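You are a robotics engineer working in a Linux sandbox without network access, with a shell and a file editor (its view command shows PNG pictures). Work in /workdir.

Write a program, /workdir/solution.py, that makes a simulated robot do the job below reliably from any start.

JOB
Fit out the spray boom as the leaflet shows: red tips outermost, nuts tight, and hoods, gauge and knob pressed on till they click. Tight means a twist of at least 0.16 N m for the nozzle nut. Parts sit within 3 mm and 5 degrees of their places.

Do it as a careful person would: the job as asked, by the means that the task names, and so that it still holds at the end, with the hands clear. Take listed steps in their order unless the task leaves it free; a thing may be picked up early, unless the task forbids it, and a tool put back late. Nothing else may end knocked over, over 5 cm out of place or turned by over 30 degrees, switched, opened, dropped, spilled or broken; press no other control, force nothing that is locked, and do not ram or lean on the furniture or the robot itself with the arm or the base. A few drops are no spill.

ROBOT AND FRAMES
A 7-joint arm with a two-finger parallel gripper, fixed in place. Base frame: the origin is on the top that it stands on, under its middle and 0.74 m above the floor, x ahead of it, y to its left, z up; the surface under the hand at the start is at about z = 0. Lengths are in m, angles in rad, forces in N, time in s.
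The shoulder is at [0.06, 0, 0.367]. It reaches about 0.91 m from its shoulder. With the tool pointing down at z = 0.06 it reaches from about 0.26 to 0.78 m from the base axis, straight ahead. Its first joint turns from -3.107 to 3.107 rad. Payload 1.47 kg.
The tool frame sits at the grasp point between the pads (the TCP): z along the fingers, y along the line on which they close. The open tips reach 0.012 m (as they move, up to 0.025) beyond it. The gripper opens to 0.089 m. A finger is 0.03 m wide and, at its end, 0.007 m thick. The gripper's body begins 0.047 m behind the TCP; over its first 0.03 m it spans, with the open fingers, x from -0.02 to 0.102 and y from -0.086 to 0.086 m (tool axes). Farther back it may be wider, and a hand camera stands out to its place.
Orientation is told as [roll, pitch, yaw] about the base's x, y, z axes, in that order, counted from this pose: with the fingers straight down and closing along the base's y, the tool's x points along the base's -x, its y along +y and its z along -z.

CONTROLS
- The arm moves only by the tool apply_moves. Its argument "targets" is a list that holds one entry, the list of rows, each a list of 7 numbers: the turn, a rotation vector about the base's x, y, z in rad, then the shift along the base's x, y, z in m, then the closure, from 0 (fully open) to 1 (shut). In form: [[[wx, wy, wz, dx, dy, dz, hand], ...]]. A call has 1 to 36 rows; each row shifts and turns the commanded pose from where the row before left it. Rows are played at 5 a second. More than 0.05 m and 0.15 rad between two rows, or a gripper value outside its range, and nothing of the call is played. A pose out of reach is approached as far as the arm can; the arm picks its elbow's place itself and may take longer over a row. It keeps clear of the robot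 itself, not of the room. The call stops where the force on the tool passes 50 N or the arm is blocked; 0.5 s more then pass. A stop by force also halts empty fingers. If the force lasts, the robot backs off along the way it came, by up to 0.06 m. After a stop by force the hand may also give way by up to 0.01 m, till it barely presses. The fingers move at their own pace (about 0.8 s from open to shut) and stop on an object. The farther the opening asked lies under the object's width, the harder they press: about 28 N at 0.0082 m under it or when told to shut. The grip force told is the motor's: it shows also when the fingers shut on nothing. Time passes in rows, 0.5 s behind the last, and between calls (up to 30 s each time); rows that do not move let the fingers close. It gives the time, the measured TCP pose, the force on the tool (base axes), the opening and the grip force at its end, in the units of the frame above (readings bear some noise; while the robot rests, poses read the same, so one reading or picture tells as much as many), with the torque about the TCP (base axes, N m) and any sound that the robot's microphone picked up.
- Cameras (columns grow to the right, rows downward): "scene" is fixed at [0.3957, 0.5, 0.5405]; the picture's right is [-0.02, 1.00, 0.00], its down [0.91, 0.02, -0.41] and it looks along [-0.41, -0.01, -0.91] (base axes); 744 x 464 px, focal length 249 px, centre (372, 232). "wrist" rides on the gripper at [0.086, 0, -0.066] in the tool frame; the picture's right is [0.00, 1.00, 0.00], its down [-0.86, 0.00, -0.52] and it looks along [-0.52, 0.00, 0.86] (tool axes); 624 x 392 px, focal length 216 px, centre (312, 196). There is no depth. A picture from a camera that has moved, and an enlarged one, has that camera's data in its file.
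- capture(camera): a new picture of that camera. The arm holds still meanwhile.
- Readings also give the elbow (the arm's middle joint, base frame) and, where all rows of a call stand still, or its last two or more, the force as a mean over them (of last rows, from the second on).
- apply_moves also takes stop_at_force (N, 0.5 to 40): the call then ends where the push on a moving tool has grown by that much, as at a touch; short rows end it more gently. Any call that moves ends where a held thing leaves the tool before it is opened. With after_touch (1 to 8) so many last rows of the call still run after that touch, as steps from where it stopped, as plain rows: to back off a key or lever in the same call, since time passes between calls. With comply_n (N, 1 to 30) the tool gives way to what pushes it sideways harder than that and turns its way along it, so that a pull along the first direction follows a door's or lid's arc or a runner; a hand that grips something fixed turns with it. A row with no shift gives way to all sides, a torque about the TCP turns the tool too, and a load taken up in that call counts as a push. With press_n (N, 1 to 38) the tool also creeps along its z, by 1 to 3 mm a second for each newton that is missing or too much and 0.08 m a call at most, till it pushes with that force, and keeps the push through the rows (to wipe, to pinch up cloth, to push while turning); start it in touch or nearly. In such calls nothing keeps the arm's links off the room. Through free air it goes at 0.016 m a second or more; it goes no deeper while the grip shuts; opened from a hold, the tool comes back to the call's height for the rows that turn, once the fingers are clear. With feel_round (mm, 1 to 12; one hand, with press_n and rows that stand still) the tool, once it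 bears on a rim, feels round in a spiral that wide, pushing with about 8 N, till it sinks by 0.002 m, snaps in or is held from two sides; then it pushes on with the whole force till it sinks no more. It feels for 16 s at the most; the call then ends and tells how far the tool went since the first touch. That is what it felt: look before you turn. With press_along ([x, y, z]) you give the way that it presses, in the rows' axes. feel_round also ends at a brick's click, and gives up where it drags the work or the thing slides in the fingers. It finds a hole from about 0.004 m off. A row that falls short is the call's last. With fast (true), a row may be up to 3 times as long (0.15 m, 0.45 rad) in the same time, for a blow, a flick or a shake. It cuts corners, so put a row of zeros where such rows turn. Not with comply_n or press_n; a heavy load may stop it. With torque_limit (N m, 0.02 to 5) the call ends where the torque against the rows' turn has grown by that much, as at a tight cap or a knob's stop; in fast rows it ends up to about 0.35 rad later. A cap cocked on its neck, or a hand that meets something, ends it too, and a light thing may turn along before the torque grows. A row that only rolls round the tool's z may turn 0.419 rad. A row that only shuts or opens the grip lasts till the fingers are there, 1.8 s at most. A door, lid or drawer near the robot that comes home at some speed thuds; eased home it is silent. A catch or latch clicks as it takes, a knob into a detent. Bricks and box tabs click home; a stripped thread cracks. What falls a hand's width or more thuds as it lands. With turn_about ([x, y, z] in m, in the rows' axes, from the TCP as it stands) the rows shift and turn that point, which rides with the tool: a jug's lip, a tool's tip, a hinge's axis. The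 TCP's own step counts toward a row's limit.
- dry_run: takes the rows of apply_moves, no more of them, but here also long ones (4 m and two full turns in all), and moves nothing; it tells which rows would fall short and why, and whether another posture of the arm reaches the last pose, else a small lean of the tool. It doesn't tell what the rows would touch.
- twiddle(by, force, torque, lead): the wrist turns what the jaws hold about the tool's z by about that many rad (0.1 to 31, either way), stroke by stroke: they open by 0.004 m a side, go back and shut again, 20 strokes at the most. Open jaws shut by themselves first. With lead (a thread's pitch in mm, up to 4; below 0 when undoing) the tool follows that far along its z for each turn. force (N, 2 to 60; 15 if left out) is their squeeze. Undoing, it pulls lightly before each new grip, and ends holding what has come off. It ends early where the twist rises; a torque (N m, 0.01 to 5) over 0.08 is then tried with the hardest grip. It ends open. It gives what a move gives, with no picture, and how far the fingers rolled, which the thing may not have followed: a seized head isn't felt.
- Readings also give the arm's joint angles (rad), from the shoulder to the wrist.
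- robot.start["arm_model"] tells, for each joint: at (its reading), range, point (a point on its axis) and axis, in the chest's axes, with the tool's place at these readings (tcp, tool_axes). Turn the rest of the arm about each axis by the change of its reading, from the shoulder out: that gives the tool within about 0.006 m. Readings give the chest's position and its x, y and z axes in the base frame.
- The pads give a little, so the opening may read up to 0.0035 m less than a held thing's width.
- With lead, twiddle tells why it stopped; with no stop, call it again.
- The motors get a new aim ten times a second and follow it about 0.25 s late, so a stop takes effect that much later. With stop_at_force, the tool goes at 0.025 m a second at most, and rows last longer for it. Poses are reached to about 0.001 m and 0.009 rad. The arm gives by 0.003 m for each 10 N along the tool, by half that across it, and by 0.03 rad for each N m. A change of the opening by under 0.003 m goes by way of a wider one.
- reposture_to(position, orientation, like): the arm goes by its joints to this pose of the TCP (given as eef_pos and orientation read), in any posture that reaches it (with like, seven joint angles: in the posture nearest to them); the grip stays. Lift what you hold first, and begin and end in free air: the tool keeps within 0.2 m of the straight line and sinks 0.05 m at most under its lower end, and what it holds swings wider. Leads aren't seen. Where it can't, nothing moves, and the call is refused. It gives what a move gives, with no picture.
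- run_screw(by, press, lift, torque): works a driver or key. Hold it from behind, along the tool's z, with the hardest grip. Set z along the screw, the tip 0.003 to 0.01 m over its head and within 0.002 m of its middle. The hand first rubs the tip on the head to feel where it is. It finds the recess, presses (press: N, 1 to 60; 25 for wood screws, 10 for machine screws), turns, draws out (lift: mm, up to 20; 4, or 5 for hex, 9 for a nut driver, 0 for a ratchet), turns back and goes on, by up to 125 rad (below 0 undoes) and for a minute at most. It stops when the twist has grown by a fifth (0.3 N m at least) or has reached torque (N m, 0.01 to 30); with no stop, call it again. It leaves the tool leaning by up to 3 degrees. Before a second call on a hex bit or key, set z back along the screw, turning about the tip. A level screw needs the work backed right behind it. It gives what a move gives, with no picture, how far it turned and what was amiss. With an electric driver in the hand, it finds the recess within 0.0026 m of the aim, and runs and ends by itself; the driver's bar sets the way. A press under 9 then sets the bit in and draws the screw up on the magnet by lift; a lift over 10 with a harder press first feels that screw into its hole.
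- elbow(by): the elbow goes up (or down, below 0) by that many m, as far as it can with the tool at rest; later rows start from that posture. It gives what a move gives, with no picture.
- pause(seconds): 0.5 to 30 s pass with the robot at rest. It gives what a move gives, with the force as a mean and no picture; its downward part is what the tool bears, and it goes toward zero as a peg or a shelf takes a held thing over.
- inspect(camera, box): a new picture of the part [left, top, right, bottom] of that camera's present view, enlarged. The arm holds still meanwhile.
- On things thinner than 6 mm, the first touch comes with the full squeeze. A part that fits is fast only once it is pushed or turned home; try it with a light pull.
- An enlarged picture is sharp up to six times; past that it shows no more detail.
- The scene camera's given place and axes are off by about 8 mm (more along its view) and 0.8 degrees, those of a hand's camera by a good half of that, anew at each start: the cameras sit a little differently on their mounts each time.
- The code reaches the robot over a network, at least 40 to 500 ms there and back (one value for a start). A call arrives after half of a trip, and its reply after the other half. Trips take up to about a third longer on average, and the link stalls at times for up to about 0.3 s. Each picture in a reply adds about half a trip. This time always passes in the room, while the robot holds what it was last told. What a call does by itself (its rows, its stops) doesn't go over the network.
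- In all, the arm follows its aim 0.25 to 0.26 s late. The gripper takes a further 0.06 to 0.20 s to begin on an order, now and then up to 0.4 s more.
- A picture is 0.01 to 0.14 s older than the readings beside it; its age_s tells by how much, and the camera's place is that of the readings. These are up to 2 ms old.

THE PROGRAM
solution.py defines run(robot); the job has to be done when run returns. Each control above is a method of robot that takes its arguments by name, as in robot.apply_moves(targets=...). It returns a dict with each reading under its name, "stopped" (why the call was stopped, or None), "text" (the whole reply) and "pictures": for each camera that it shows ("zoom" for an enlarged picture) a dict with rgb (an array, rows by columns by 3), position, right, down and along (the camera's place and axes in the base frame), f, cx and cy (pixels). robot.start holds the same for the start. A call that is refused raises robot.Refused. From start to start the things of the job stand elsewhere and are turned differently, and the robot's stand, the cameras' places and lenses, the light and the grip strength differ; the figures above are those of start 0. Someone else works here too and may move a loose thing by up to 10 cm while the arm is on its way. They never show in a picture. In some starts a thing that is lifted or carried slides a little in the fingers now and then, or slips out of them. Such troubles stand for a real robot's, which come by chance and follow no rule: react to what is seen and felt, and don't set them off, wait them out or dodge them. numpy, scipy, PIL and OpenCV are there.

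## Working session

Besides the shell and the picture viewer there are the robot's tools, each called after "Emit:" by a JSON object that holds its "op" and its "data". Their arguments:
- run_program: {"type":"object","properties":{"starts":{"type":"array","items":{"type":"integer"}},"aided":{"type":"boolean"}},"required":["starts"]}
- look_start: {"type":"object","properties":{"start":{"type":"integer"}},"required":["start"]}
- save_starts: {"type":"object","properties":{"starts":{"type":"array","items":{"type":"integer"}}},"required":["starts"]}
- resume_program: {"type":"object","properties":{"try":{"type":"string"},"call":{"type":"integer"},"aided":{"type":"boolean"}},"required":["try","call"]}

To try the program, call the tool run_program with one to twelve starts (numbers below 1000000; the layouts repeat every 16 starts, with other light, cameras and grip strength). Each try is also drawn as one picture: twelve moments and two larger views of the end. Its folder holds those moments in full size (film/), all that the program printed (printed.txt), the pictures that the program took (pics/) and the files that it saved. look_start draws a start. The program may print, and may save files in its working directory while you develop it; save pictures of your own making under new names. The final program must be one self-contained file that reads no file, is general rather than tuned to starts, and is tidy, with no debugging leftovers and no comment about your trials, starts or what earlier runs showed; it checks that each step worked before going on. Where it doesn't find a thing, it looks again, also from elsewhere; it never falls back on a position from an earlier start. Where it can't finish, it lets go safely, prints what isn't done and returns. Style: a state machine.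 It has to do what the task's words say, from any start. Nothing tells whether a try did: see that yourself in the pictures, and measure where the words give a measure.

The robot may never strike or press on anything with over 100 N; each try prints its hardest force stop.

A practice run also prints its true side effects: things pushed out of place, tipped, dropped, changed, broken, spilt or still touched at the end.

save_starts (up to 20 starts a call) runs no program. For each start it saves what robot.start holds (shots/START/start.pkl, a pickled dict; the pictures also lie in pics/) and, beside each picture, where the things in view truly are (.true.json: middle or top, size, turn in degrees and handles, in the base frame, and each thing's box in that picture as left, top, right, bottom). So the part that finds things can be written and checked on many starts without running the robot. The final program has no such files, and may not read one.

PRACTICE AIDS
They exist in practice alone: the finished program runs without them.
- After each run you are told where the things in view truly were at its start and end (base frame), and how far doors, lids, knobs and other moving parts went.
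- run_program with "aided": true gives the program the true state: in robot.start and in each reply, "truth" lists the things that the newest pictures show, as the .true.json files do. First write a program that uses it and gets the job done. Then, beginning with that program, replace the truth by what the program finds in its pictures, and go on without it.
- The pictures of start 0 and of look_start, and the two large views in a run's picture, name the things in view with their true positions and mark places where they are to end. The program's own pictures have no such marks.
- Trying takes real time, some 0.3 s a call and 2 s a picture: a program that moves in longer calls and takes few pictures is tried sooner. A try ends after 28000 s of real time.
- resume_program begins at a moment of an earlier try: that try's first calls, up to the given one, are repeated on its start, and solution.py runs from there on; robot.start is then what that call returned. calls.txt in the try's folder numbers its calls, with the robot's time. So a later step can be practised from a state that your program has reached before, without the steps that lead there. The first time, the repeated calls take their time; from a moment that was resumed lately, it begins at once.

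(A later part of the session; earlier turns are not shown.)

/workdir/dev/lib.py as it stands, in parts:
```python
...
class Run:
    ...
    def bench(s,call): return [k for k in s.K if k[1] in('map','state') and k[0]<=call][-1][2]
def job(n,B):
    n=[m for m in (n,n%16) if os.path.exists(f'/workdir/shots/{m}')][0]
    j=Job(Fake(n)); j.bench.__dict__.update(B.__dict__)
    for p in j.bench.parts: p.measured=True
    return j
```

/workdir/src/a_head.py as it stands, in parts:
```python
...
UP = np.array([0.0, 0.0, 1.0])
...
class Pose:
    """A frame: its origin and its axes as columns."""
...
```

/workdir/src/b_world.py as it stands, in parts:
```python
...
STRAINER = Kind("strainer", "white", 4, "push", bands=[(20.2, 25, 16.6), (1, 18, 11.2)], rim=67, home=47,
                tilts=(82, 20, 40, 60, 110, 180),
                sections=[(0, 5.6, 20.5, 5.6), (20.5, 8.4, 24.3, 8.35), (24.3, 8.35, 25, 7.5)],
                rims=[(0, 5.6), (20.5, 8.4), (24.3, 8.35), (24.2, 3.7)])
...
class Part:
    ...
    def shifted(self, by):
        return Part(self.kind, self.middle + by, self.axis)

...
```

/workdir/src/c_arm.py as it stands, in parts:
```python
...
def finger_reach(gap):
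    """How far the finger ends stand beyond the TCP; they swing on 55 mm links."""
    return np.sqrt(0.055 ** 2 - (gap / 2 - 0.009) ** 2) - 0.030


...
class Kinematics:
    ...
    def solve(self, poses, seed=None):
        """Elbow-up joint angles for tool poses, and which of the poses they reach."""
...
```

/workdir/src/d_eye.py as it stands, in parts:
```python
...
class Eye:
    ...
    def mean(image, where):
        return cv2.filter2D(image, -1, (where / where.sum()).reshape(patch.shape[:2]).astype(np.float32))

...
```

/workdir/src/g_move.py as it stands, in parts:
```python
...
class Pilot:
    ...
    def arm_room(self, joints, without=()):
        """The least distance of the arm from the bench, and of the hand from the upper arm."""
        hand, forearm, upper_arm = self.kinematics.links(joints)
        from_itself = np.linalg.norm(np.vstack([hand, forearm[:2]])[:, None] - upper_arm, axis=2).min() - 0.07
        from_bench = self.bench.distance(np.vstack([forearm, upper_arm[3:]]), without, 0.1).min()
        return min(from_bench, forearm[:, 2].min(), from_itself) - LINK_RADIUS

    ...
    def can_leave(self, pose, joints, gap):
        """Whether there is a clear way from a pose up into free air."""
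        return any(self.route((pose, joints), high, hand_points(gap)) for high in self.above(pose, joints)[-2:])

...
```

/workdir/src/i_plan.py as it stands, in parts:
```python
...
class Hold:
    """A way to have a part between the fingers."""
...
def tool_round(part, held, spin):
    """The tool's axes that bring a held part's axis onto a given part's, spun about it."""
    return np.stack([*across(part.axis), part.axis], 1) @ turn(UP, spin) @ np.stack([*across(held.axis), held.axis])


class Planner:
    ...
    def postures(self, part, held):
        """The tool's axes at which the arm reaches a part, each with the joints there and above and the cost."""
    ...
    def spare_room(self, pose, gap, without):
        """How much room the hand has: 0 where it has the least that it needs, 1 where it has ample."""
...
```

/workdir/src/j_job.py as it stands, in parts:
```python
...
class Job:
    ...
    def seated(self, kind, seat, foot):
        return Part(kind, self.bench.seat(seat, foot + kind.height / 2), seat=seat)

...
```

Emit:
{"op": "run_program", "data": {"starts": [96,97,98,99,100,101,103,104,105,107,110,111], "aided": true}}

```text
start 96: the program ran to its end; ended at 1663 s after 742 calls; force stops 0; side effects: none; picture: runs/017_start96/film.png
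truly, at the start (base frame, m): gauze strainer middle [0.434, 0.567, 0.013], turned -162.0 degrees; blue spray tip middle [0.277, 0.463, 0.01], turned 63.0 degrees; gauze strainer middle [0.276, 0.353, 0.013], turned -41.0 degrees; blue spray tip middle [0.332, 0.006, 0.01], turned 34.0 degrees; gauze strainer middle [0.156, 0.345, 0.013], turned -23.0 degrees; red spray tip middle [0.275, 0.221, 0.01], turned 106.0 degrees; nozzle nut middle [0.407, 0.682, 0.011], turned -34.0 degrees; drift hood middle [0.337, 0.58, 0.025], turned 124.0 degrees; nozzle nut middle [0.154, 0.701, 0.011], turned -168.0 degrees; drift hood middle [0.112, 0.426, 0.025], turned 133.0 degrees; nozzle nut middle [0.266, -0.221, 0.011], turned 39.0 degrees; drift hood middle [0.378, -0.055, 0.025], turned -90.0 degrees; nozzle nut middle [0.224, -0.165, 0.011], turned -175.0 degrees; drift hood middle [0.289, -0.083, 0.025], turned -106.0 degrees; pressure gauge middle [0.273, 0.132, 0.018], turned -2.0 degrees; tap knob middle [0.451, -0.045, 0.01], turned 104.0 degrees
truly, at the end (base frame, m): blue spray tip middle [0.33, 0.35, 0.077], turned 120.0 degrees; blue spray tip middle [0.33, 0.21, 0.077], turned 160.0 degrees; red spray tip middle [0.33, 0.07, 0.077], turned 109.0 degrees; nozzle nut middle [0.33, 0.35, 0.068], turned -130.0 degrees; drift hood middle [0.33, 0.49, 0.068], turned 122.0 degrees; drift hood middle [0.33, 0.35, 0.068], turned 101.0 degrees; nozzle nut middle [0.33, 0.21, 0.068], turned 31.0 degrees; drift hood middle [0.33, 0.21, 0.068], turned -41.0 degrees; nozzle nut middle [0.33, 0.07, 0.068], turned 152.0 degrees; drift hood middle [0.33, 0.07, 0.068], turned -75.0 degrees; pressure gauge middle [0.33, 0.28, 0.064], turned -121.0 degrees; tap knob middle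 [0.41, 0.28, 0.065], turned 148.0 degrees; boom pipe middle [0.393, 0.28, 0.041], turned -90.0 degrees; leaflet middle [0.615, 0.238, 0.133], turned -85.0 degrees
The boom is fitted out.

start 97: the program ran to its end; ended at 1466 s after 824 calls; force stops 1, the hardest at 50 N; side effects: none; picture: runs/017_start97/film.png
truly, at the start (base frame, m): gauze strainer middle [0.672, 0.08, 0.013], turned 143.0 degrees; red spray tip middle [0.308, -0.02, 0.01], turned 10.0 degrees; gauze strainer middle [0.622, 0.185, 0.013], turned -83.0 degrees; blue spray tip middle [0.289, 0.183, 0.01], turned -74.0 degrees; gauze strainer middle [0.508, 0.177, 0.013], turned -84.0 degrees; blue spray tip middle [0.336, 0.008, 0.01], turned -106.0 degrees; gauze strainer middle [0.365, 0.065, 0.013], turned 165.0 degrees; red spray tip middle [0.294, 0.023, 0.01], turned -72.0 degrees; nozzle nut middle [0.688, 0.308, 0.011], turned -96.0 degrees; drift hood middle [0.522, 0.299, 0.025], turned 173.0 degrees; nozzle nut middle [0.312, 0.274, 0.011], turned -91.0 degrees; drift hood middle [0.742, 0.137, 0.025], turned 56.0 degrees; nozzle nut middle [0.041, -0.335, 0.011], turned 40.0 degrees; drift hood middle [0.057, -0.233, 0.025], turned -110.0 degrees; nozzle nut middle [0.211, -0.315, 0.011], turned 63.0 degrees; drift hood middle [-0.065, -0.349, 0.025], turned -14.0 degrees
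truly, at the end (base frame, m): blue spray tip middle [0.31, -0.085, 0.077], turned -134.0 degrees; blue spray tip middle [0.409, 0.014, 0.077], turned -63.0 degrees; red spray tip middle [0.211, -0.184, 0.077], turned -77.0 degrees; drift hood middle [0.508, 0.113, 0.068], turned -178.0 degrees; nozzle nut middle [0.409, 0.014, 0.068], turned 131.0 degrees; drift hood middle [0.409, 0.014, 0.068], turned 45.0 degrees; nozzle nut middle [0.31, -0.085, 0.068], turned 24.0 degrees; drift hood middle [0.31, -0.085, 0.068], turned -37.0 degrees; nozzle nut middle [0.212, -0.184, 0.068], turned -15.0 degrees; drift hood middle [0.212, -0.184, 0.068], turned 50.0 degrees; pressure gauge middle [0.36, -0.036, 0.064], turned 29.0 degrees; tap knob middle [0.416, -0.092, 0.065], turned 73.0 degrees; boom pipe middle [0.404, -0.08, 0.041], turned -135.0 degrees; leaflet middle [0.541, -0.289, 0.133], turned -145.0 degrees
[275] carry red tip Unable('the place is out of reach')
[317] press red tip Unable('the arm did not get there (stopped in row 3: the held thing left the tool; the commanded pose is now the measured one)')
The boom is fitted out.

start 98: the program ran to its end; ended at 1491 s after 732 calls; force stops 0; side effects: none; picture: runs/017_start98/film.png
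truly, at the start (base frame, m): gauze strainer middle [0.509, 0.346, 0.013], turned -9.0 degrees; red spray tip middle [0.134, -0.194, 0.01], turned -73.0 degrees; gauze strainer middle [0.32, 0.289, 0.013], turned -104.0 degrees; blue spray tip middle [0.487, 0.165, 0.01], turned 151.0 degrees; gauze strainer middle [0.716, 0.205, 0.013], turned -119.0 degrees; blue spray tip middle [0.259, 0.164, 0.01], turned 62.0 degrees; gauze strainer middle [0.432, 0.107, 0.013], turned 134.0 degrees; red spray tip middle [0.385, -0.318, 0.01], turned -153.0 degrees; nozzle nut middle [0.659, 0.274, 0.011], turned -86.0 degrees; drift hood middle [0.81, 0.217, 0.025], turned 72.0 degrees; nozzle nut middle [0.461, 0.397, 0.011], turned -103.0 degrees; drift hood middle [0.55, 0.444, 0.025], turned -169.0 degrees; nozzle nut middle [0.147, -0.28, 0.011], turned 25.0 degrees; drift hood middle [0.206, -0.219, 0.025], turned 106.0 degrees; nozzle nut middle [0.179, 0.067, 0.011], turned 170.0 degrees; drift hood middle [0.076, -0.312, 0.025], turned -75.0 degrees
truly, at the end (base frame, m): blue spray tip middle [0.48, 0.085, 0.077], turned -128.0 degrees; red spray tip middle [0.282, -0.113, 0.077], turned -136.0 degrees; nozzle nut middle [0.48, 0.085, 0.068], turned -161.0 degrees; drift hood middle [0.579, 0.183, 0.068], turned 65.0 degrees; drift hood middle [0.48, 0.085, 0.068], turned 160.0 degrees; nozzle nut middle [0.381, -0.014, 0.068], turned 43.0 degrees; drift hood middle [0.381, -0.014, 0.068], turned 160.0 degrees; nozzle nut middle [0.282, -0.113, 0.069], turned 111.0 degrees; drift hood middle [0.282, -0.113, 0.068], turned -12.0 degrees; pressure gauge middle [0.431, 0.035, 0.064], turned 174.0 degrees; tap knob middle [0.487, -0.022, 0.065], turned 56.0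 degrees; boom pipe middle [0.475, -0.009, 0.041], turned -135.0 degrees; leaflet middle [0.656, -0.152, 0.133], turned -133.0 degrees
[148] held off strainer [ 0.3 -0.  -2.9] 0
The boom is fitted out.

start 99: the program ran to its end; ended at 1299 s after 721 calls; force stops 0; side effects: none; picture: runs/017_start99/film.png
truly, at the start (base frame, m): gauze strainer middle [0.602, 0.247, 0.013], turned 165.0 degrees; red spray tip middle [0.402, 0.071, 0.01], turned -4.0 degrees; gauze strainer middle [0.424, 0.33, 0.013], turned -140.0 degrees; blue spray tip middle [0.345, 0.23, 0.01], turned 35.0 degrees; gauze strainer middle [0.71, 0.204, 0.013], turned -79.0 degrees; blue spray tip middle [0.212, -0.094, 0.01], turned -145.0 degrees; gauze strainer middle [0.393, 0.248, 0.013], turned 20.0 degrees; red spray tip middle [0.152, -0.092, 0.01], turned 116.0 degrees; nozzle nut middle [0.413, 0.383, 0.011], turned -48.0 degrees; drift hood middle [0.695, 0.326, 0.025], turned 44.0 degrees; nozzle nut middle [0.495, 0.175, 0.011], turned 48.0 degrees; drift hood middle [0.776, 0.235, 0.025], turned -122.0 degrees; nozzle nut middle [0.34, -0.341, 0.011], turned -69.0 degrees; drift hood middle [0.187, -0.206, 0.025], turned 128.0 degrees; nozzle nut middle [0.088, -0.15, 0.011], turned -24.0 degrees; drift hood middle [0.167, -0.325, 0.025], turned -61.0 degrees
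truly, at the end (base frame, m): blue spray tip middle [0.481, 0.085, 0.077], turned 8.0 degrees; red spray tip middle [0.283, -0.113, 0.077], turned 74.0 degrees; drift hood middle [0.481, 0.085, 0.068], turned 29.0 degrees; nozzle nut middle [0.481, 0.085, 0.068], turned 13.0 degrees; drift hood middle [0.58, 0.184, 0.068], turned -120.0 degrees; nozzle nut middle [0.382, -0.014, 0.068], turned -82.0 degrees; drift hood middle [0.382, -0.014, 0.068], turned -177.0 degrees; nozzle nut middle [0.283, -0.113, 0.069], turned 36.0 degrees; drift hood middle [0.283, -0.113, 0.068], turned -13.0 degrees; pressure gauge middle [0.431, 0.035, 0.064], turned -50.0 degrees; tap knob middle [0.488, -0.021, 0.065], turned -23.0 degrees; boom pipe middle [0.476, -0.009, 0.041], turned -135.0 degrees; leaflet middle [0.603, -0.215, 0.133], turned -144.0 degrees
The boom is fitted out.

start 100: the program ran to its end; ended at 1297 s after 767 calls; force stops 0; side effects: none; picture: runs/017_start100/film.png
truly, at the start (base frame, m): gauze strainer middle [0.556, -0.284, 0.013], turned -29.0 degrees; gauze strainer middle [0.629, -0.306, 0.013], turned 144.0 degrees; blue spray tip middle [0.181, -0.21, 0.01], turned 29.0 degrees; gauze strainer middle [0.346, -0.231, 0.013], turned 65.0 degrees; blue spray tip middle [-0.226, -0.336, 0.01], turned -129.0 degrees; gauze strainer middle [0.385, -0.162, 0.018], turned -138.0 degrees; red spray tip middle [0.274, -0.119, 0.007], turned -2.0 degrees; nozzle nut middle [0.77, -0.18, 0.011], turned 40.0 degrees; drift hood middle [0.456, 0.022, 0.025], turned -140.0 degrees; nozzle nut middle [0.625, -0.361, 0.011], turned -87.0 degrees; drift hood middle [0.667, -0.163, 0.025], turned -37.0 degrees; nozzle nut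 middle [0.095, -0.222, 0.011], turned 52.0 degrees; drift hood middle [-0.005, -0.195, 0.025], turned -81.0 degrees; nozzle nut middle [-0.192, -0.409, 0.011], turned 83.0 degrees; drift hood middle [-0.07, -0.308, 0.025], turned -75.0 degrees; pressure gauge middle [0.385, -0.086, 0.018], turned -117.0 degrees
truly, at the end (base frame, m): red spray tip middle [0.07, -0.279, 0.077], turned -62.0 degrees; blue spray tip middle [0.209, -0.279, 0.077], turned 38.0 degrees; blue spray tip middle [0.35, -0.28, 0.077], turned -44.0 degrees; nozzle nut middle [0.489, -0.28, 0.068], turned 66.0 degrees; drift hood middle [0.349, -0.28, 0.068], turned 173.0 degrees; nozzle nut middle [0.349, -0.28, 0.069], turned -105.0 degrees; drift hood middle [0.489, -0.28, 0.068], turned -54.0 degrees; nozzle nut middle [0.209, -0.28, 0.069], turned 69.0 degrees; drift hood middle [0.209, -0.28, 0.068], turned -36.0 degrees; nozzle nut middle [0.069, -0.28, 0.069], turned 91.0 degrees; drift hood middle [0.069, -0.28, 0.068], turned -51.0 degrees; pressure gauge middle [0.279, -0.28, 0.064], turned -144.0 degrees; tap knob middle [0.279, -0.36, 0.065], turned 161.0 degrees; boom pipe middle [0.279, -0.343, 0.041], turned -180.0 degrees; leaflet middle [0.344, -0.566, 0.133], turned -173.0 degrees
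[240] held off red tip [-2.5 -0.4  0.3] 13
[251] nudges red tip 4
The boom is fitted out.

start 101: the program ran to its end; ended at 1436 s after 790 calls; force stops 0; side effects: none; picture: runs/017_start101/film.png
truly, at the start (base frame, m): gauze strainer middle [0.557, 0.158, 0.013], turned 88.0 degrees; red spray tip middle [0.335, -0.024, 0.007], turned 69.0 degrees; gauze strainer middle [0.668, 0.292, 0.013], turned 101.0 degrees; blue spray tip middle [0.508, 0.186, 0.01], turned -122.0 degrees; gauze strainer middle [0.322, 0.197, 0.013], turned -176.0 degrees; blue spray tip middle [0.207, -0.166, 0.01], turned -53.0 degrees; gauze strainer middle [0.648, 0.123, 0.013], turned 170.0 degrees; red spray tip middle [0.19, -0.251, 0.01], turned -46.0 degrees; nozzle nut middle [0.797, 0.17, 0.011], turned 162.0 degrees; drift hood middle [0.454, 0.303, 0.025], turned -18.0 degrees; nozzle nut middle [0.547, 0.219, 0.011], turned 131.0 degrees; drift hood middle [0.658, 0.208, 0.025], turned -75.0 degrees; nozzle nut middle [0.126, -0.19, 0.011], turned -179.0 degrees; drift hood middle [0.095, -0.416, 0.025], turned 79.0 degrees; nozzle nut middle [0.352, -0.469, 0.011], turned 167.0 degrees; drift hood middle [0.19, -0.384, 0.025], turned -55.0 degrees
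truly, at the end (base frame, m): red spray tip middle [0.247, -0.218, 0.077], turned -52.0 degrees; blue spray tip middle [0.446, -0.021, 0.077], turned -150.0 degrees; blue spray tip middle [0.347, -0.12, 0.077], turned -51.0 degrees; nozzle nut middle [0.446, -0.021, 0.068], turned 40.0 degrees; drift hood middle [0.446, -0.021, 0.068], turned -58.0 degrees; drift hood middle [0.545, 0.078, 0.068], turned -58.0 degrees; nozzle nut middle [0.347, -0.12, 0.068], turned 141.0 degrees; drift hood middle [0.347, -0.12, 0.068], turned 142.0 degrees; nozzle nut middle [0.247, -0.218, 0.069], turned -113.0 degrees; drift hood middle [0.247, -0.218, 0.068], turned -35.0 degrees; pressure gauge middle [0.396, -0.07, 0.064], turned -18.0 degrees; tap knob middle [0.453, -0.127, 0.065], turned -85.0 degrees; boom pipe middle [0.441, -0.115, 0.041], turned -135.0 degrees; leaflet middle [0.561, -0.285, 0.133], turned -136.0 degrees
[322] press red tip Unable('the arm did not get there (stopped in row 2: the held thing left the tool; the commanded pose is now the measured one)')
The boom is fitted out.

start 103: the program ran to its end; ended at 1642 s after 810 calls; force stops 0; side effects: none; picture: runs/017_start103/film.png
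truly, at the start (base frame, m): gauze strainer middle [0.694, -0.317, 0.013], turned -177.0 degrees; red spray tip middle [0.107, -0.365, 0.01], turned 79.0 degrees; gauze strainer middle [0.475, -0.224, 0.013], turned 179.0 degrees; blue spray tip middle [0.525, -0.061, 0.01], turned -149.0 degrees; gauze strainer middle [0.651, -0.246, 0.013], turned 2.0 degrees; blue spray tip middle [0.166, -0.233, 0.01], turned 178.0 degrees; gauze strainer middle [0.589, -0.037, 0.013], turned 121.0 degrees; red spray tip middle [0.273, -0.229, 0.01], turned -60.0 degrees; nozzle nut middle [0.78, -0.129, 0.011], turned 21.0 degrees; drift hood middle [0.653, -0.174, 0.025], turned 148.0 degrees; nozzle nut middle [0.331, -0.216, 0.011], turned -161.0 degrees; drift hood middle [0.682, -0.396, 0.025], turned -47.0 degrees; nozzle nut middle [0.091, -0.263, 0.011], turned -139.0 degrees; drift hood middle [0.018, -0.412, 0.025], turned -33.0 degrees; nozzle nut middle [-0.058, -0.182, 0.011], turned 12.0 degrees; drift hood middle [0.009, -0.32, 0.025], turned -108.0 degrees
truly, at the end (base frame, m): red spray tip middle [0.169, -0.28, 0.077], turned 159.0 degrees; blue spray tip middle [0.449, -0.28, 0.077], turned 180.0 degrees; blue spray tip middle [0.309, -0.279, 0.077], turned 41.0 degrees; nozzle nut middle [0.589, -0.279, 0.068], turned -31.0 degrees; drift hood middle [0.449, -0.28, 0.068], turned 157.0 degrees; nozzle nut middle [0.449, -0.28, 0.068], turned 87.0 degrees; drift hood middle [0.589, -0.279, 0.068], turned -16.0 degrees; nozzle nut middle [0.169, -0.28, 0.068], turned -120.0 degrees; drift hood middle [0.169, -0.28, 0.068], turned -5.0 degrees; nozzle nut middle [0.309, -0.28, 0.068], turned -26.0 degrees; drift hood middle [0.309, -0.28, 0.068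], turned -60.0 degrees; pressure gauge middle [0.379, -0.28, 0.064], turned -48.0 degrees; tap knob middle [0.38, -0.36, 0.065], turned 116.0 degrees; boom pipe middle [0.38, -0.342, 0.041], turned -180.0 degrees; leaflet middle [0.284, -0.592, 0.133], turned -175.0 degrees
[311] press red tip Unable('the arm did not get there (stopped in row 3: the held thing left the tool; the commanded pose is now the measured one)')
[325] press red tip Unable('the arm did not get there (stopped in row 3: the held thing left the tool; the commanded pose is now the measured one)')
[414] press blue tip Unable('the arm did not get there (stopped in row 2: the held thing left the tool; the commanded pose is now the measured one)')
[666] nudges hood 3
The boom is fitted out.

start 104: the program ran to its end; ended at 418 s after 303 calls; force stops 0; side effects: boom strainer is still touched; picture: runs/017_start104/film.png
truly, at the start (base frame, m): gauze strainer middle [0.274, 0.669, 0.013], turned -81.0 degrees; red spray tip middle [0.214, 0.386, 0.01], turned 156.0 degrees; gauze strainer middle [0.066, 0.654, 0.013], turned -170.0 degrees; blue spray tip middle [0.206, 0.432, 0.01], turned 120.0 degrees; gauze strainer middle [0.353, 0.548, 0.013], turned -132.0 degrees; blue spray tip middle [0.182, -0.02, 0.01], turned 73.0 degrees; gauze strainer middle [0.232, 0.496, 0.013], turned -7.0 degrees; red spray tip middle [0.06, 0.328, 0.01], turned -173.0 degrees; nozzle nut middle [0.235, 0.571, 0.011], turned 24.0 degrees; drift hood middle [0.468, 0.696, 0.025], turned 152.0 degrees; nozzle nut middle [0.199, 0.659, 0.011], turned -170.0 degrees; drift hood middle [0.357, 0.649, 0.025], turned -67.0 degrees; nozzle nut middle [0.182, -0.211, 0.011], turned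 -103.0 degrees; drift hood middle [0.391, -0.147, 0.025], turned -146.0 degrees; nozzle nut middle [0.235, -0.062, 0.011], turned 3.0 degrees; drift hood middle [0.289, -0.142, 0.025], turned 69.0 degrees
truly, at the end (base frame, m): gauze strainer middle [0.279, 0.07, 0.188], turned 164.0 degrees; red spray tip middle [0.214, 0.386, 0.01], turned 156.0 degrees; gauze strainer middle [0.281, 0.49, 0.06], turned 170.0 degrees; blue spray tip middle [0.206, 0.432, 0.01], turned 120.0 degrees; gauze strainer middle [0.28, 0.21, 0.06], turned -152.0 degrees; blue spray tip middle [0.182, -0.02, 0.01], turned 73.0 degrees; gauze strainer middle [0.28, 0.35, 0.06], turned 50.0 degrees; red spray tip middle [0.06, 0.328, 0.01], turned -173.0 degrees; nozzle nut middle [0.235, 0.571, 0.011], turned 24.0 degrees; drift hood middle [0.468, 0.696, 0.025], turned 152.0 degrees; nozzle nut middle [0.199, 0.659, 0.011], turned -170.0 degrees; drift hood middle [0.357, 0.649, 0.025], turned -67.0 degrees; nozzle nut middle [0.182, -0.211, 0.011], turned -103.0 degrees; drift hood middle [0.391, -0.147, 0.025], turned -146.0 degrees; nozzle nut middle [0.235, -0.062, 0.011], turned 3.0 degrees; drift hood middle [0.289, -0.142, 0.025], turned 69.0 degrees
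[159] press strainer Unable('the arm did not get there (stopped in row 3: the held thing left the tool; the commanded pose is now the measured one)')
[214] held off strainer [ 2.3  0.6 -0.1] 1
[221] nudges strainer 2
[252] press strainer Unable('no room for the hand')
[259] press strainer Unable('no room for the hand')
[265] press strainer Unable('no room for the hand')
[271] press strainer Unable('no room for the hand')
[278] press strainer Unable('no room for the hand')
[284] press strainer Unable('no room for the hand')
[292] perched strainer
[302] pick strainer Unable('the part is not between the fingers')
Not done: strainer on nozzle 1, red tip on nozzle 1, red tip on nozzle 4, blue tip on nozzle 2, blue tip on nozzle 3, nut on nozzle 1, nut on nozzle 2, nut on nozzle 3, nut on nozzle 4, hood on nozzle 1, hood on nozzle 2, hood on nozzle 3, hood on nozzle 4, gauge on tee, knob on tap

start 105: the program ran to its end; ended at 387 s after 278 calls; force stops 0; side effects: none; picture: runs/017_start105/film.png
truly, at the start (base frame, m): gauze strainer middle [0.42, 0.471, 0.013], turned 169.0 degrees; red spray tip middle [0.46, 0.199, 0.01], turned -53.0 degrees; gauze strainer middle [0.422, 0.359, 0.013], turned -154.0 degrees; blue spray tip middle [0.475, 0.396, 0.01], turned -6.0 degrees; gauze strainer middle [0.539, 0.414, 0.013], turned -80.0 degrees; blue spray tip middle [0.195, -0.248, 0.01], turned -178.0 degrees; gauze strainer middle [0.366, 0.292, 0.013], turned -104.0 degrees; red spray tip middle [0.15, -0.067, 0.01], turned -12.0 degrees; nozzle nut middle [0.548, 0.297, 0.011], turned 47.0 degrees; drift hood middle [0.774, 0.312, 0.025], turned 13.0 degrees; nozzle nut middle [0.379, 0.149, 0.011], turned 13.0 degrees; drift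 hood middle [0.737, 0.208, 0.025], turned -150.0 degrees; nozzle nut middle [0.095, -0.307, 0.011], turned 31.0 degrees; drift hood middle [0.4, -0.299, 0.025], turned -103.0 degrees; nozzle nut middle [0.274, -0.289, 0.011], turned 98.0 degrees; drift hood middle [0.059, -0.236, 0.025], turned -51.0 degrees
truly, at the end (base frame, m): blue spray tip middle [0.475, 0.396, 0.01], turned -6.0 degrees; gauze strainer middle [0.248, -0.078, 0.06], turned -134.0 degrees; blue spray tip middle [0.195, -0.248, 0.01], turned -178.0 degrees; red spray tip middle [0.15, -0.067, 0.01], turned -12.0 degrees; nozzle nut middle [0.548, 0.297, 0.011], turned 47.0 degrees; drift hood middle [0.774, 0.312, 0.025], turned 13.0 degrees; drift hood middle [0.737, 0.208, 0.025], turned -150.0 degrees; nozzle nut middle [0.095, -0.307, 0.011], turned 31.0 degrees; drift hood middle [0.4, -0.299, 0.025], turned -103.0 degrees; nozzle nut middle [0.274, -0.289, 0.011], turned 98.0 degrees; drift hood middle [0.059, -0.236, 0.025], turned -51.0 degrees; tap knob middle [0.23, -0.17, 0.01], turned 109.0 degrees; boom pipe middle [0.441, 0.026, 0.041], turned -135.0 degrees; leaflet middle [0.6, -0.116, 0.133], turned -137.0 degrees
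[201] pick strainer Unable('the part is not between the fingers')
[207] forget strainer [0.539 0.414 0.012]
[245] press strainer Unable('no room for the hand')
[252] press strainer Unable('no room for the hand')
[259] press strainer Unable('no room for the hand')
[265] press strainer Unable('no room for the hand')
[271] press strainer Unable('no room for the hand')
[277] press strainer Unable('no room for the hand')
Not done: strainer on nozzle 1, red tip on nozzle 1, red tip on nozzle 4, blue tip on nozzle 2, blue tip on nozzle 3, nut on nozzle 1, nut on nozzle 2, nut on nozzle 3, nut on nozzle 4, hood on nozzle 1, hood on nozzle 2, hood on nozzle 3, hood on nozzle 4, gauge on tee, knob on tap

start 107: the program ran to its end; ended at 1318 s after 765 calls; force stops 0; side effects: none; picture: runs/017_start107/film.png
truly, at the start (base frame, m): gauze strainer middle [0.169, 0.617, 0.013], turned -173.0 degrees; red spray tip middle [0.274, 0.24, 0.007], turned -98.0 degrees; gauze strainer middle [0.268, 0.092, 0.013], turned -84.0 degrees; blue spray tip middle [0.154, 0.31, 0.01], turned -52.0 degrees; gauze strainer middle [0.127, 0.449, 0.013], turned 137.0 degrees; blue spray tip middle [0.465, -0.062, 0.01], turned 148.0 degrees; gauze strainer middle [0.268, 0.561, 0.013], turned 173.0 degrees; nozzle nut middle [0.109, 0.586, 0.011], turned -59.0 degrees; drift hood middle [0.415, 0.603, 0.025], turned 45.0 degrees; nozzle nut middle [0.349, 0.526, 0.011], turned -115.0 degrees; drift hood middle [0.255, 0.316, 0.025], turned -162.0 degrees; nozzle nut middle [0.253, 0.172, 0.011], turned -39.0 degrees; drift hood middle [0.506, -0.198, 0.025], turned 166.0 degrees; nozzle nut middle [0.56, -0.104, 0.011], turned -18.0 degrees; drift hood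 middle [0.22, -0.122, 0.025], turned 24.0 degrees; pressure gauge middle [0.089, 0.354, 0.018], turned -59.0 degrees
truly, at the end (base frame, m): red spray tip middle [0.331, 0.44, 0.077], turned 45.0 degrees; blue spray tip middle [0.331, 0.3, 0.077], turned -70.0 degrees; blue spray tip middle [0.331, 0.16, 0.077], turned -172.0 degrees; red spray tip middle [0.33, 0.021, 0.077], turned 56.0 degrees; nozzle nut middle [0.33, 0.301, 0.069], turned -100.0 degrees; drift hood middle [0.331, 0.441, 0.068], turned 44.0 degrees; nozzle nut middle [0.331, 0.441, 0.069], turned -134.0 degrees; drift hood middle [0.33, 0.301, 0.068], turned -152.0 degrees; nozzle nut middle [0.33, 0.161, 0.069], turned 160.0 degrees; drift hood middle [0.33, 0.161, 0.068], turned -138.0 degrees; nozzle nut middle [0.33, 0.021, 0.069], turned -3.0 degrees; drift hood middle [0.33, 0.021, 0.068], turned 64.0 degrees; pressure gauge middle [0.33, 0.231, 0.064], turned -93.0 degrees; tap knob middle [0.41, 0.23, 0.065], turned 171.0 degrees; boom pipe middle [0.393, 0.23, 0.041], turned -90.0 degrees; leaflet middle [0.618, 0.233, 0.133], turned -94.0 degrees
The boom is fitted out.

start 110: the program ran to its end; ended at 1337 s after 772 calls; force stops 0; side effects: none; picture: runs/017_start110/film.png
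truly, at the start (base frame, m): gauze strainer middle [0.738, 0.21, 0.013], turned 57.0 degrees; red spray tip middle [0.364, 0.162, 0.01], turned 154.0 degrees; gauze strainer middle [0.195, -0.03, 0.013], turned 178.0 degrees; blue spray tip middle [0.229, 0.026, 0.01], turned -33.0 degrees; gauze strainer middle [0.578, 0.071, 0.013], turned -42.0 degrees; blue spray tip middle [0.36, -0.035, 0.01], turned 68.0 degrees; gauze strainer middle [0.348, 0.292, 0.013], turned 127.0 degrees; red spray tip middle [0.014, -0.215, 0.01], turned -118.0 degrees; nozzle nut middle [0.418, 0.188, 0.011], turned -117.0 degrees; drift hood middle [0.656, 0.126, 0.025], turned -3.0 degrees; nozzle nut middle [0.392, 0.248, 0.011], turned -102.0 degrees; drift hood middle [0.616, 0.256, 0.025], turned 31.0 degrees; nozzle nut middle [0.074, -0.277, 0.011], turned 158.0 degrees; drift hood middle [0.163, -0.319, 0.025], turned 124.0 degrees; nozzle nut middle [0.303, -0.457, 0.011], turned 69.0 degrees; drift hood middle [0.066, -0.417, 0.025], turned 45.0 degrees
truly, at the end (base frame, m): blue spray tip middle [0.311, -0.155, 0.077], turned -74.0 degrees; blue spray tip middle [0.41, -0.056, 0.077], turned 106.0 degrees; red spray tip middle [0.212, -0.254, 0.077], turned -74.0 degrees; nozzle nut middle [0.41, -0.056, 0.069], turned -162.0 degrees; drift hood middle [0.41, -0.056, 0.068], turned -24.0 degrees; drift hood middle [0.509, 0.043, 0.068], turned 38.0 degrees; nozzle nut middle [0.212, -0.254, 0.068], turned 95.0 degrees; drift hood middle [0.311, -0.155, 0.068], turned -146.0 degrees; nozzle nut middle [0.311, -0.155, 0.069], turned 78.0 degrees; drift hood middle [0.212, -0.254, 0.068], turned 77.0 degrees; pressure gauge middle [0.36, -0.106, 0.064], turned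 -98.0 degrees; tap knob middle [0.417, -0.162, 0.065], turned -81.0 degrees; boom pipe middle [0.405, -0.15, 0.041], turned -135.0 degrees; leaflet middle [0.552, -0.354, 0.133], turned -133.0 degrees
[199] pick strainer Unable('the part is not between the fingers')
[204] forget strainer [0.738 0.21  0.013]
[322] press red tip Unable('the arm did not get there (stopped in row 3: the held thing left the tool; the commanded pose is now the measured one)')
[744] held off knob [ 1.6  0.1 -0.8] 6
The boom is fitted out.

start 111: the program ran to its end; ended at 1336 s after 748 calls; force stops 0; side effects: none; picture: runs/017_start111/film.png
truly, at the start (base frame, m): gauze strainer middle [0.454, 0.218, 0.013], turned -25.0 degrees; red spray tip middle [0.17, -0.044, 0.01], turned -49.0 degrees; gauze strainer middle [0.76, 0.065, 0.013], turned -130.0 degrees; blue spray tip middle [0.156, -0.181, 0.01], turned 43.0 degrees; gauze strainer middle [0.789, 0.121, 0.013], turned -138.0 degrees; blue spray tip middle [0.128, -0.285, 0.01], turned 54.0 degrees; gauze strainer middle [0.433, 0.035, 0.013], turned -118.0 degrees; red spray tip middle [0.269, -0.087, 0.01], turned 165.0 degrees; nozzle nut middle [0.767, 0.331, 0.011], turned 121.0 degrees; drift hood middle [0.499, 0.281, 0.025], turned 82.0 degrees; nozzle nut middle [0.486, 0.095, 0.011], turned 85.0 degrees; drift hood middle [0.626, 0.242, 0.025], turned -69.0 degrees; nozzle nut middle [0.322, -0.342, 0.011], turned -44.0 degrees; drift hood middle [0.395, -0.391, 0.025], turned 71.0 degrees; nozzle nut middle [0.222, -0.26, 0.011], turned 16.0 degrees; drift hood middle [0.161, -0.435, 0.025], turned -123.0 degrees
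truly, at the end (base frame, m): blue spray tip middle [0.381, -0.085, 0.077], turned 92.0 degrees; blue spray tip middle [0.48, 0.014, 0.077], turned 129.0 degrees; red spray tip middle [0.281, -0.184, 0.077], turned 159.0 degrees; drift hood middle [0.48, 0.014, 0.068], turned 48.0 degrees; nozzle nut middle [0.48, 0.014, 0.068], turned 43.0 degrees; drift hood middle [0.579, 0.113, 0.068], turned -77.0 degrees; nozzle nut middle [0.381, -0.085, 0.069], turned -3.0 degrees; drift hood middle [0.282, -0.184, 0.068], turned 80.0 degrees; nozzle nut middle [0.282, -0.184, 0.069], turned 68.0 degrees; drift hood middle [0.381, -0.085, 0.068], turned -59.0 degrees; pressure gauge middle [0.43, -0.035, 0.064], turned 89.0 degrees; tap knob middle [0.487, -0.092, 0.065], turned 167.0 degrees; boom pipe middle [0.475, -0.08, 0.041], turned -135.0 degrees; leaflet middle [0.651, -0.212, 0.133], turned -130.0 degrees
[565] forget hood [0.629 0.251 0.025]
[725] nudges knob 4
The boom is fitted out.
```

```bash
cd /workdir; cp -r src src_v2
grep -h -B12 -A6 "50 N\|force on the tool" runs/017_start97/log.txt | cut -c1-220 | head -40; grep -h '  >' runs/017_*/log.txt | cut -d']' -f2- | sed 's/row [0-9]*//' | sort | uniq -c | sort -rn | cut -c1-200; grep -c refused runs/017_*/log.txt | tr '\n' ' '
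cat > dev/t25.py <<'E'
from lib import *
for n in (104,105):
    r=Run(f'runs/017_start{n}'); j=job(n,r.bench(9999)); P=j.planner; pil=j.pilot
    part=j.seated(STRAINER,'nozzle 1',.047); j.bench.parts=[p for p in j.bench.parts if not(p.kind is STRAINER and np.linalg.norm(p.middle-part.middle)<.02)]
    h=Hold(Part(STRAINER,(finger_reach(.002)+.0125+.012)*UP,-UP),.002)
    ps=P.postures(part,h.part); print(n,len(ps))
    for R,q,c in ps[:40:8]:
        pose=Pose(part.middle-R@h.part.middle,R)
        print(q[0].round(2),q[1][3].round(2),P.spare_room(pose,.014,[part]),[round(float(pil.arm_room(x)),4) for x in q],pil.can_leave(pose.shifted(.05*UP),q[1],.014))
    if not ps:
        R=tool_round(part,h.part,0); print(pil.kinematics.solve([Pose(part.middle-R@h.part.middle+z*UP,R) for z in (-.03,0,.05)]))
E
python dev/t25.py
```

```text
     56    > apply_moves None snap
     40    > twiddle the twist at the wrist rose to the torque asked for None
      7    > apply_moves stopped in : the held thing left the tool; the commanded pose is now the measured one None
      4    > apply_moves stopped in : the force on the tool changed by as much as was asked; the commanded pose now lies on the row's line, as far along as the tool got snap
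runs/017_start100/log.txt:1 runs/017_start101/log.txt:3 runs/017_start103/log.txt:3 runs/017_start104/log.txt:4 runs/017_start105/log.txt:0 runs/017_start107/log.txt:1 runs/017_start110/log.txt:0 runs/017_start111/log.txt:0 runs/017_start96/log.txt:0 runs/017_start97/log.txt:3 runs/017_start98/log.txt:1 runs/017_start99/log.txt:0 104 0
(array([[ 0.3074, -0.0083,  0.    ,  3.0704, -0.0001,  0.0795,  0.3078],
       [ 0.3074, -0.2169,  0.    ,  3.0876, -0.0001,  0.2709,  0.3078],
       [ 0.3074, -0.5183,  0.    ,  3.0734, -0.0001,  0.5866,  0.3078]]), array([ True, False,  True]))
105 0
(array([[-0.3952, -0.0707,  0.0003,  3.1596, -0.0011,  0.053 , -0.3937],
       [-0.3945, -0.3279,  0.    ,  3.1808, -0.0002,  0.2889, -0.3943],
       [-0.3945, -0.6858,  0.    ,  3.1634, -0.    ,  0.6642, -0.3944]]), array([False, False, False]))
```

```bash
cd /workdir; awk '{$1="";$2="";$3=""; print}' runs/017_start97/calls.txt | sort | uniq -c; grep -h 'foot\|proud' runs/017_start97/log.txt | grep -v PLAN | tail -14; grep -h refused runs/017_*/log.txt | cut -c1-170 | head -16; grep -h -A14 'PLAN red' runs/017_start97/log.txt | cut -c1-190 | head -24
```

```text
    448    apply_moves
     52    capture
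     55    dry_run
    113    inspect
    146    reposture_to
      7    twiddle
[625 1182] proud 0.6006 [-0.1, -0.2, 0.8]
[674 1249] foot 0.048 [0.508  0.6738] [0.3, -0.3, -0.5]
[675 1251] foot 0.0399 [-6.0, -0.6, 16.4]
[694 1282] foot 0.0476 [0.3478 0.196 ] [-0.6, -1.3, -0.3]
[695 1285] foot 0.0403 [-5.6, 0.5, 17.8]
[716 1318] foot 0.0481 [ 0.3347 -0.6601] [-1.0, 0.0, -0.1]
[717 1321] foot 0.0384 [-3.3, 3.2, 16.3]
[738 1353] foot 0.0486 [ 0.1334 -0.0228] [-0.5, 0.7, -0.1]
[739 1356] foot 0.0385 [-4.2, 2.4, 14.8]
[767 1393] foot 0.0527 [0.7852 0.1256] [-0.2, 0.7, -1.9]
[768 1396] foot 0.0434 [-7.1, 2.8, 22.5]
[799 1437] foot 0.0637 [ 0.2441 -0.4336] [-0.2, 0.0, 0.5]
[801 1441] foot 0.0607 [ 0.0441 -0.2336] [-0.9, -0.3, 0.1]
[802 1443] foot 0.0521 [-7.6, 2.1, 21.2]
[20 25] refused [-0.726 -0.195 -0.063  2.531 -0.044  0.492 -0.246] [-1.2771 -0.8095  0.0276  2.9516 -0.1447  0.7021 -0.1105]
[11 16] refused [ 0.288 -0.007 -0.023  2.445 -0.017  0.939  0.653] [ 0.043  -0.331  -0.0409  3.07    1.5524  0.3434 -2.2498]
[39 54] refused [-1.333 -0.435  0.007  2.641 -0.25   1.047  2.128] [-1.2764 -0.8287  0.0265  2.8795 -0.2087  1.2127  2.14  ]
[266 358] refused [-0.108 -0.478 -0.017  2.723  0.003  0.913  0.623] [ 0.3679  0.7494 -0.0675  2.7808 -1.4371  1.4706 -2.7647]
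[34 54] refused [ 0.028  0.077  0.061  2.218  0.026  0.604 -0.105] [-1.4185 -0.7279  0.0231  2.8194 -0.183   1.2128  2.3409]
[42 72] refused [-1.522 -0.737  0.122  2.822 -0.119  1.208  2.279] [-1.3909 -0.859   0.0215  2.8837 -0.1737  1.2827  2.3503]
[46 74] refused [-1.527 -0.866  0.154  2.882 -0.08   1.271  2.257] [-1.45   -1.1768  0.0083  2.9756 -0.0601  1.4729  0.4677]
[26 34] refused [ 1.768 -0.571 -0.031  2.758  0.278  0.974 -1.733] [-2.9491  0.0633 -0.0065  2.3759 -0.4555  1.31    1.6731]
[41 62] refused [-1.574  0.335 -1.408  2.396 -0.178  1.211  1.419] [ 1.6491  0.1332 -0.001   1.9666 -0.0254  0.7985  0.0924]
[55 93] refused [-1.349 -0.436 -0.049  2.611  0.098  1.073 -0.209] [-1.464  -1.1874 -0.012   2.9825  0.0844  1.4579 -0.2461]
[60 97] refused [-1.541 -1.183  0.056  2.978  0.14   1.468 -0.312] [-1.4163 -0.7849 -0.0083  2.826   0.1002  1.2122 -0.2299]
[243 318] refused [ 0.871 -0.257  0.016  2.791  0.009  0.606 -2.086] [ 1.5682  1.385  -0.1556  0.972  -0.9151  1.9964  2.4376]
[28 43] refused [-1.351 -0.372 -0.002  2.574 -0.199  1.115  2.414] [-1.3163 -0.7507  0.0191  2.8282 -0.1677  1.2439  2.4298]
[39 57] refused [ 0.785 -0.035  0.03   2.351  0.024  0.579 -0.08 ] [-2.9439  0.0662 -0.0067  2.3724 -0.4533  1.3123  1.6763]
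[52 80] refused [-1.538  0.483 -1.454  2.393 -0.042  1.196  1.288] [ 1.7885 -0.13    0.0005  2.361  -0.0297  1.2879 -0.6156]
[263 408] refused [-1.312 -0.38  -0.089  3.018  0.419  0.543 -1.932] [-1.6884 -0.3215 -0.0565  3.0695  0.861   0.7725 -1.189 ]
[266 366] PLAN red tip -> nozzle 1 tilt 0->0 slant 0 foot [11.   0.   9.3] hc 0.97 lean 0 play 12 cost 0.08
[266 366] == approach
[271 375] fit red tip 1 [ 0.3083 -0.02    0.01  ] 0.8596 err [ 0.3 -0.   0. ] tilt 0/0
[272 375] == pick
[273 379] pick miss [ 0.3509 -0.0196 -0.1689]
[274 380] gap 0.0116 0.012 [ 0.3509 -0.0196 -0.0689]
[275 382] == carry
[275 382] TROUBLE Unable('the place is out of reach') [ 0.301  -0.0104  0.0839] 0.0116
[275 382] !! carry red tip Unable('the place is out of reach')
[275 382] == recover
[276 384] == carry
[279 387] == set_down
[281 393] == release
[283 396] == choose
[283 396] STEP red tip ['nozzle 1', 'nozzle 4'] 3
--
[290 403] PLAN red tip -> nozzle 4 tilt 0->0 slant 0 foot [0.  0.  9.3] hc 0.53 lean 0 play 12 cost 0.00
[290 403] == approach
[295 407] fit red tip 1 [0.1912 0.3034 0.01  ] 0.8481 err [ 0.2  0.4 -0. ] tilt 0/0
[296 407] == pick
[297 411] pick miss [ 0.4711 -0.0802  0.3331]
[298 413] gap 0.0116 0.012 [ 0.4711 -0.0802  0.3331]
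[299 414] == carry
[302 419] == align
```

```bash
cd /workdir; cat > dev/t26.py <<'E'
import re,glob,numpy as np,sys
np.set_printoptions(suppress=True,precision=2,linewidth=200)
D={}
def nums(s): return [float(x) for x in re.findall(r'-?\d+\.?\d*(?:e-?\d+)?',s)]
for f in sorted(glob.glob(sys.argv[1]+'/log.txt')):
    for l in open(f):
        l=l.split('] ',1)[-1]
        if l.startswith('PLAN'): k=l[5:].split(' ->')[0].split()[-1]; nf=0
        if l.startswith('HELD'): t=nums(l); D.setdefault((k,'true-guess'),[]).append(t[:3])
        if l.startswith('in hand'):
            v=nums(l); D.setdefault((k,'fit-guess,score'),[]).append(v[:3]+v[6:7])
        if l.startswith('foot'):
            v=nums(l)
            if len(v)>4: nf+=1; D.setdefault((k,'miss'),[]).append(v[1:3])
            else: D.setdefault((k,'tries,foot'),[]).append([nf,v[0]*1e3])
        if l.startswith('proud'): D.setdefault((k,'proud'),[]).append(nums(l)[:1])
        if l.startswith('judge'): v=nums(l); D.setdefault((k,'judge'),[]).append([np.hypot(*v[:2]),v[2],v[3]])
        if l.startswith('gap'): v=nums(l); D.setdefault((k,'gap'),[]).append([(v[0]-v[1])*1e3])
for k in sorted(D): a=np.array(D[k]); print(*k,len(a),'mean',a.mean(0),'sd',a.std(0),'min',a.min(0),'max',a.max(0))
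E
python dev/t26.py 'runs/017_*'
```

```text
gauge fit-guess,score 10 mean [-0.14 -0.03 -0.01  0.76] sd [0.34 0.2  0.02 0.03] min [-0.7  -0.25 -0.04  0.72] max [0.31 0.44 0.02 0.83]
gauge gap 10 mean [-0.02] sd [0.35] min [-0.8] max [0.4]
gauge judge 10 mean [  0.58 -10.03   0.33] sd [0.3  0.22 0.21] min [  0.25 -10.4    0.1 ] max [ 1.16 -9.69  0.76]
gauge miss 11 mean [ 0.4  -0.02] sd [0.24 0.48] min [-0.02 -1.17] max [0.79 0.75]
gauge tries,foot 10 mean [ 1.1  43.26] sd [0.3  1.51] min [ 1.  40.5] max [ 2.  45.9]
gauge true-guess 8 mean [-0.01  0.03 -0.09] sd [0.49 0.27 0.3 ] min [-1.1 -0.3 -0.4] max [0.5 0.5 0.4]
hood fit-guess,score 40 mean [ 0.1  -0.05 -0.04  0.88] sd [0.27 0.19 0.03 0.03] min [-0.4  -0.38 -0.18  0.83] max [0.83 0.38 0.01 0.93]
hood gap 40 mean [-0.96] sd [0.75] min [-2.3] max [0.1]
hood judge 40 mean [ 0.9  -7.59  0.26] sd [0.77 0.29 0.19] min [ 0.16 -8.27  0.12] max [ 3.49 -6.75  1.33]
hood miss 44 mean [ 0.11 -0.04] sd [0.38 0.39] min [-0.9  -0.87] max [1.01 0.99]
hood tries,foot 40 mean [ 1.1  38.75] sd [0.49 1.77] min [ 1.  35.4] max [ 4.  43.3]
hood true-guess 40 mean [ 0.17 -0.06 -0.15] sd [0.39 0.38 0.41] min [-0.6 -0.8 -1. ] max [1.4 0.6 0.4]
knob fit-guess,score 10 mean [-0.18  0.04  0.01  0.68] sd [0.21 0.38 0.03 0.04] min [-0.57 -0.36 -0.01  0.62] max [0.15 0.94 0.1  0.73]
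knob gap 10 mean [-0.96] sd [0.6] min [-1.8] max [-0.2]
knob judge 10 mean [ 0.66 -9.66  0.3 ] sd [0.42 0.3  0.17] min [  0.14 -10.28   0.1 ] max [ 1.25 -9.25  0.65]
knob miss 17 mean [-0.12 -0.11] sd [0.44 0.41] min [-1.11 -0.82] max [0.52 0.86]
knob tries,foot 10 mean [ 1.7  51.67] sd [1.19 1.2 ] min [ 1.  49.8] max [ 5.  54.2]
knob true-guess 3 mean [ 0.4  -0.07 -0.2 ] sd [0.86 0.17 0.54] min [-0.4 -0.3 -0.8] max [1.6 0.1 0.5]
nut fit-guess,score 40 mean [-1.03 -0.1   0.09  0.65] sd [0.59 0.51 0.14 0.05] min [-2.53 -2.52 -0.03  0.54] max [0.47 0.9  0.65 0.78]
nut gap 40 mean [-0.75] sd [0.36] min [-1.4] max [0.]
nut judge 40 mean [ 1.16 -3.74  0.93] sd [0.79 1.27 0.38] min [ 0.19 -7.75  0.16] max [ 3.48 -2.33  1.7 ]
nut miss 44 mean [-0.01 -0.02] sd [0.35 0.41] min [-0.84 -0.7 ] max [1.07 1.16]
nut proud 40 mean [0.62] sd [0.22] min [0.2] max [1.1]
nut tries,foot 40 mean [ 1.1  64.13] sd [0.3  0.23] min [ 1.  63.2] max [ 2.  64.6]
nut true-guess 40 mean [ 0.09 -0.01 -0.04] sd [0.41 0.29 0.38] min [-0.7 -0.5 -0.8] max [0.9 0.6 0.6]
strainer fit-guess,score 48 mean [-0.31 -0.05  0.06  0.65] sd [0.67 0.24 0.18 0.05] min [-3.78 -0.55 -0.16  0.53] max [1.59 0.48 1.23 0.76]
strainer gap 51 mean [-0.81] sd [1.64] min [-8.8] max [2.7]
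strainer judge 60 mean [  1.09 -19.47   1.01] sd [0.72 0.88 1.48] min [  0.08 -20.88   0.05] max [  4.09 -16.64   8.46]
strainer miss 50 mean [ 0.04 -0.11] sd [0.33 0.39] min [-0.72 -1.34] max [0.98 0.96]
strainer proud 47 mean [0.22] sd [0.15] min [-0.32] max [0.48]
strainer tries,foot 48 mean [ 1.04 48.38] sd [0.29 0.41] min [ 1.  47.6] max [ 3.  49.2]
strainer true-guess 48 mean [ 0.15 -0.14 -0.24] sd [0.49 0.35 0.45] min [-0.7 -1.  -2.9] max [2.3 0.8 0.3]
tip fit-guess,score 40 mean [-0.08 -0.03 -0.02  0.77] sd [0.28 0.29 0.32 0.06] min [-0.79 -0.6  -1.81  0.58] max [0.6  0.71 0.33 0.86]
tip gap 41 mean [-0.19] sd [0.24] min [-0.7] max [0.2]
tip judge 46 mean [ 0.67 -5.11  0.58] sd [0.34 0.35 0.36] min [ 0.14 -5.87  0.02] max [ 1.48 -4.39  1.88]
tip miss 44 mean [-0.05 -0.03] sd [0.43 0.33] min [-1.32 -1.12] max [0.86 0.92]
tip proud 46 mean [0.41] sd [0.17] min [-0.02] max [0.78]
tip tries,foot 40 mean [ 1.1 67.2] sd [0.62 0.75] min [ 1.  66.7] max [ 5.  70.5]
tip true-guess 40 mean [-0.2  -0.08  0.07] sd [0.52 0.29 0.28] min [-2.5 -0.5 -0.6] max [0.7 0.5 0.6]
```

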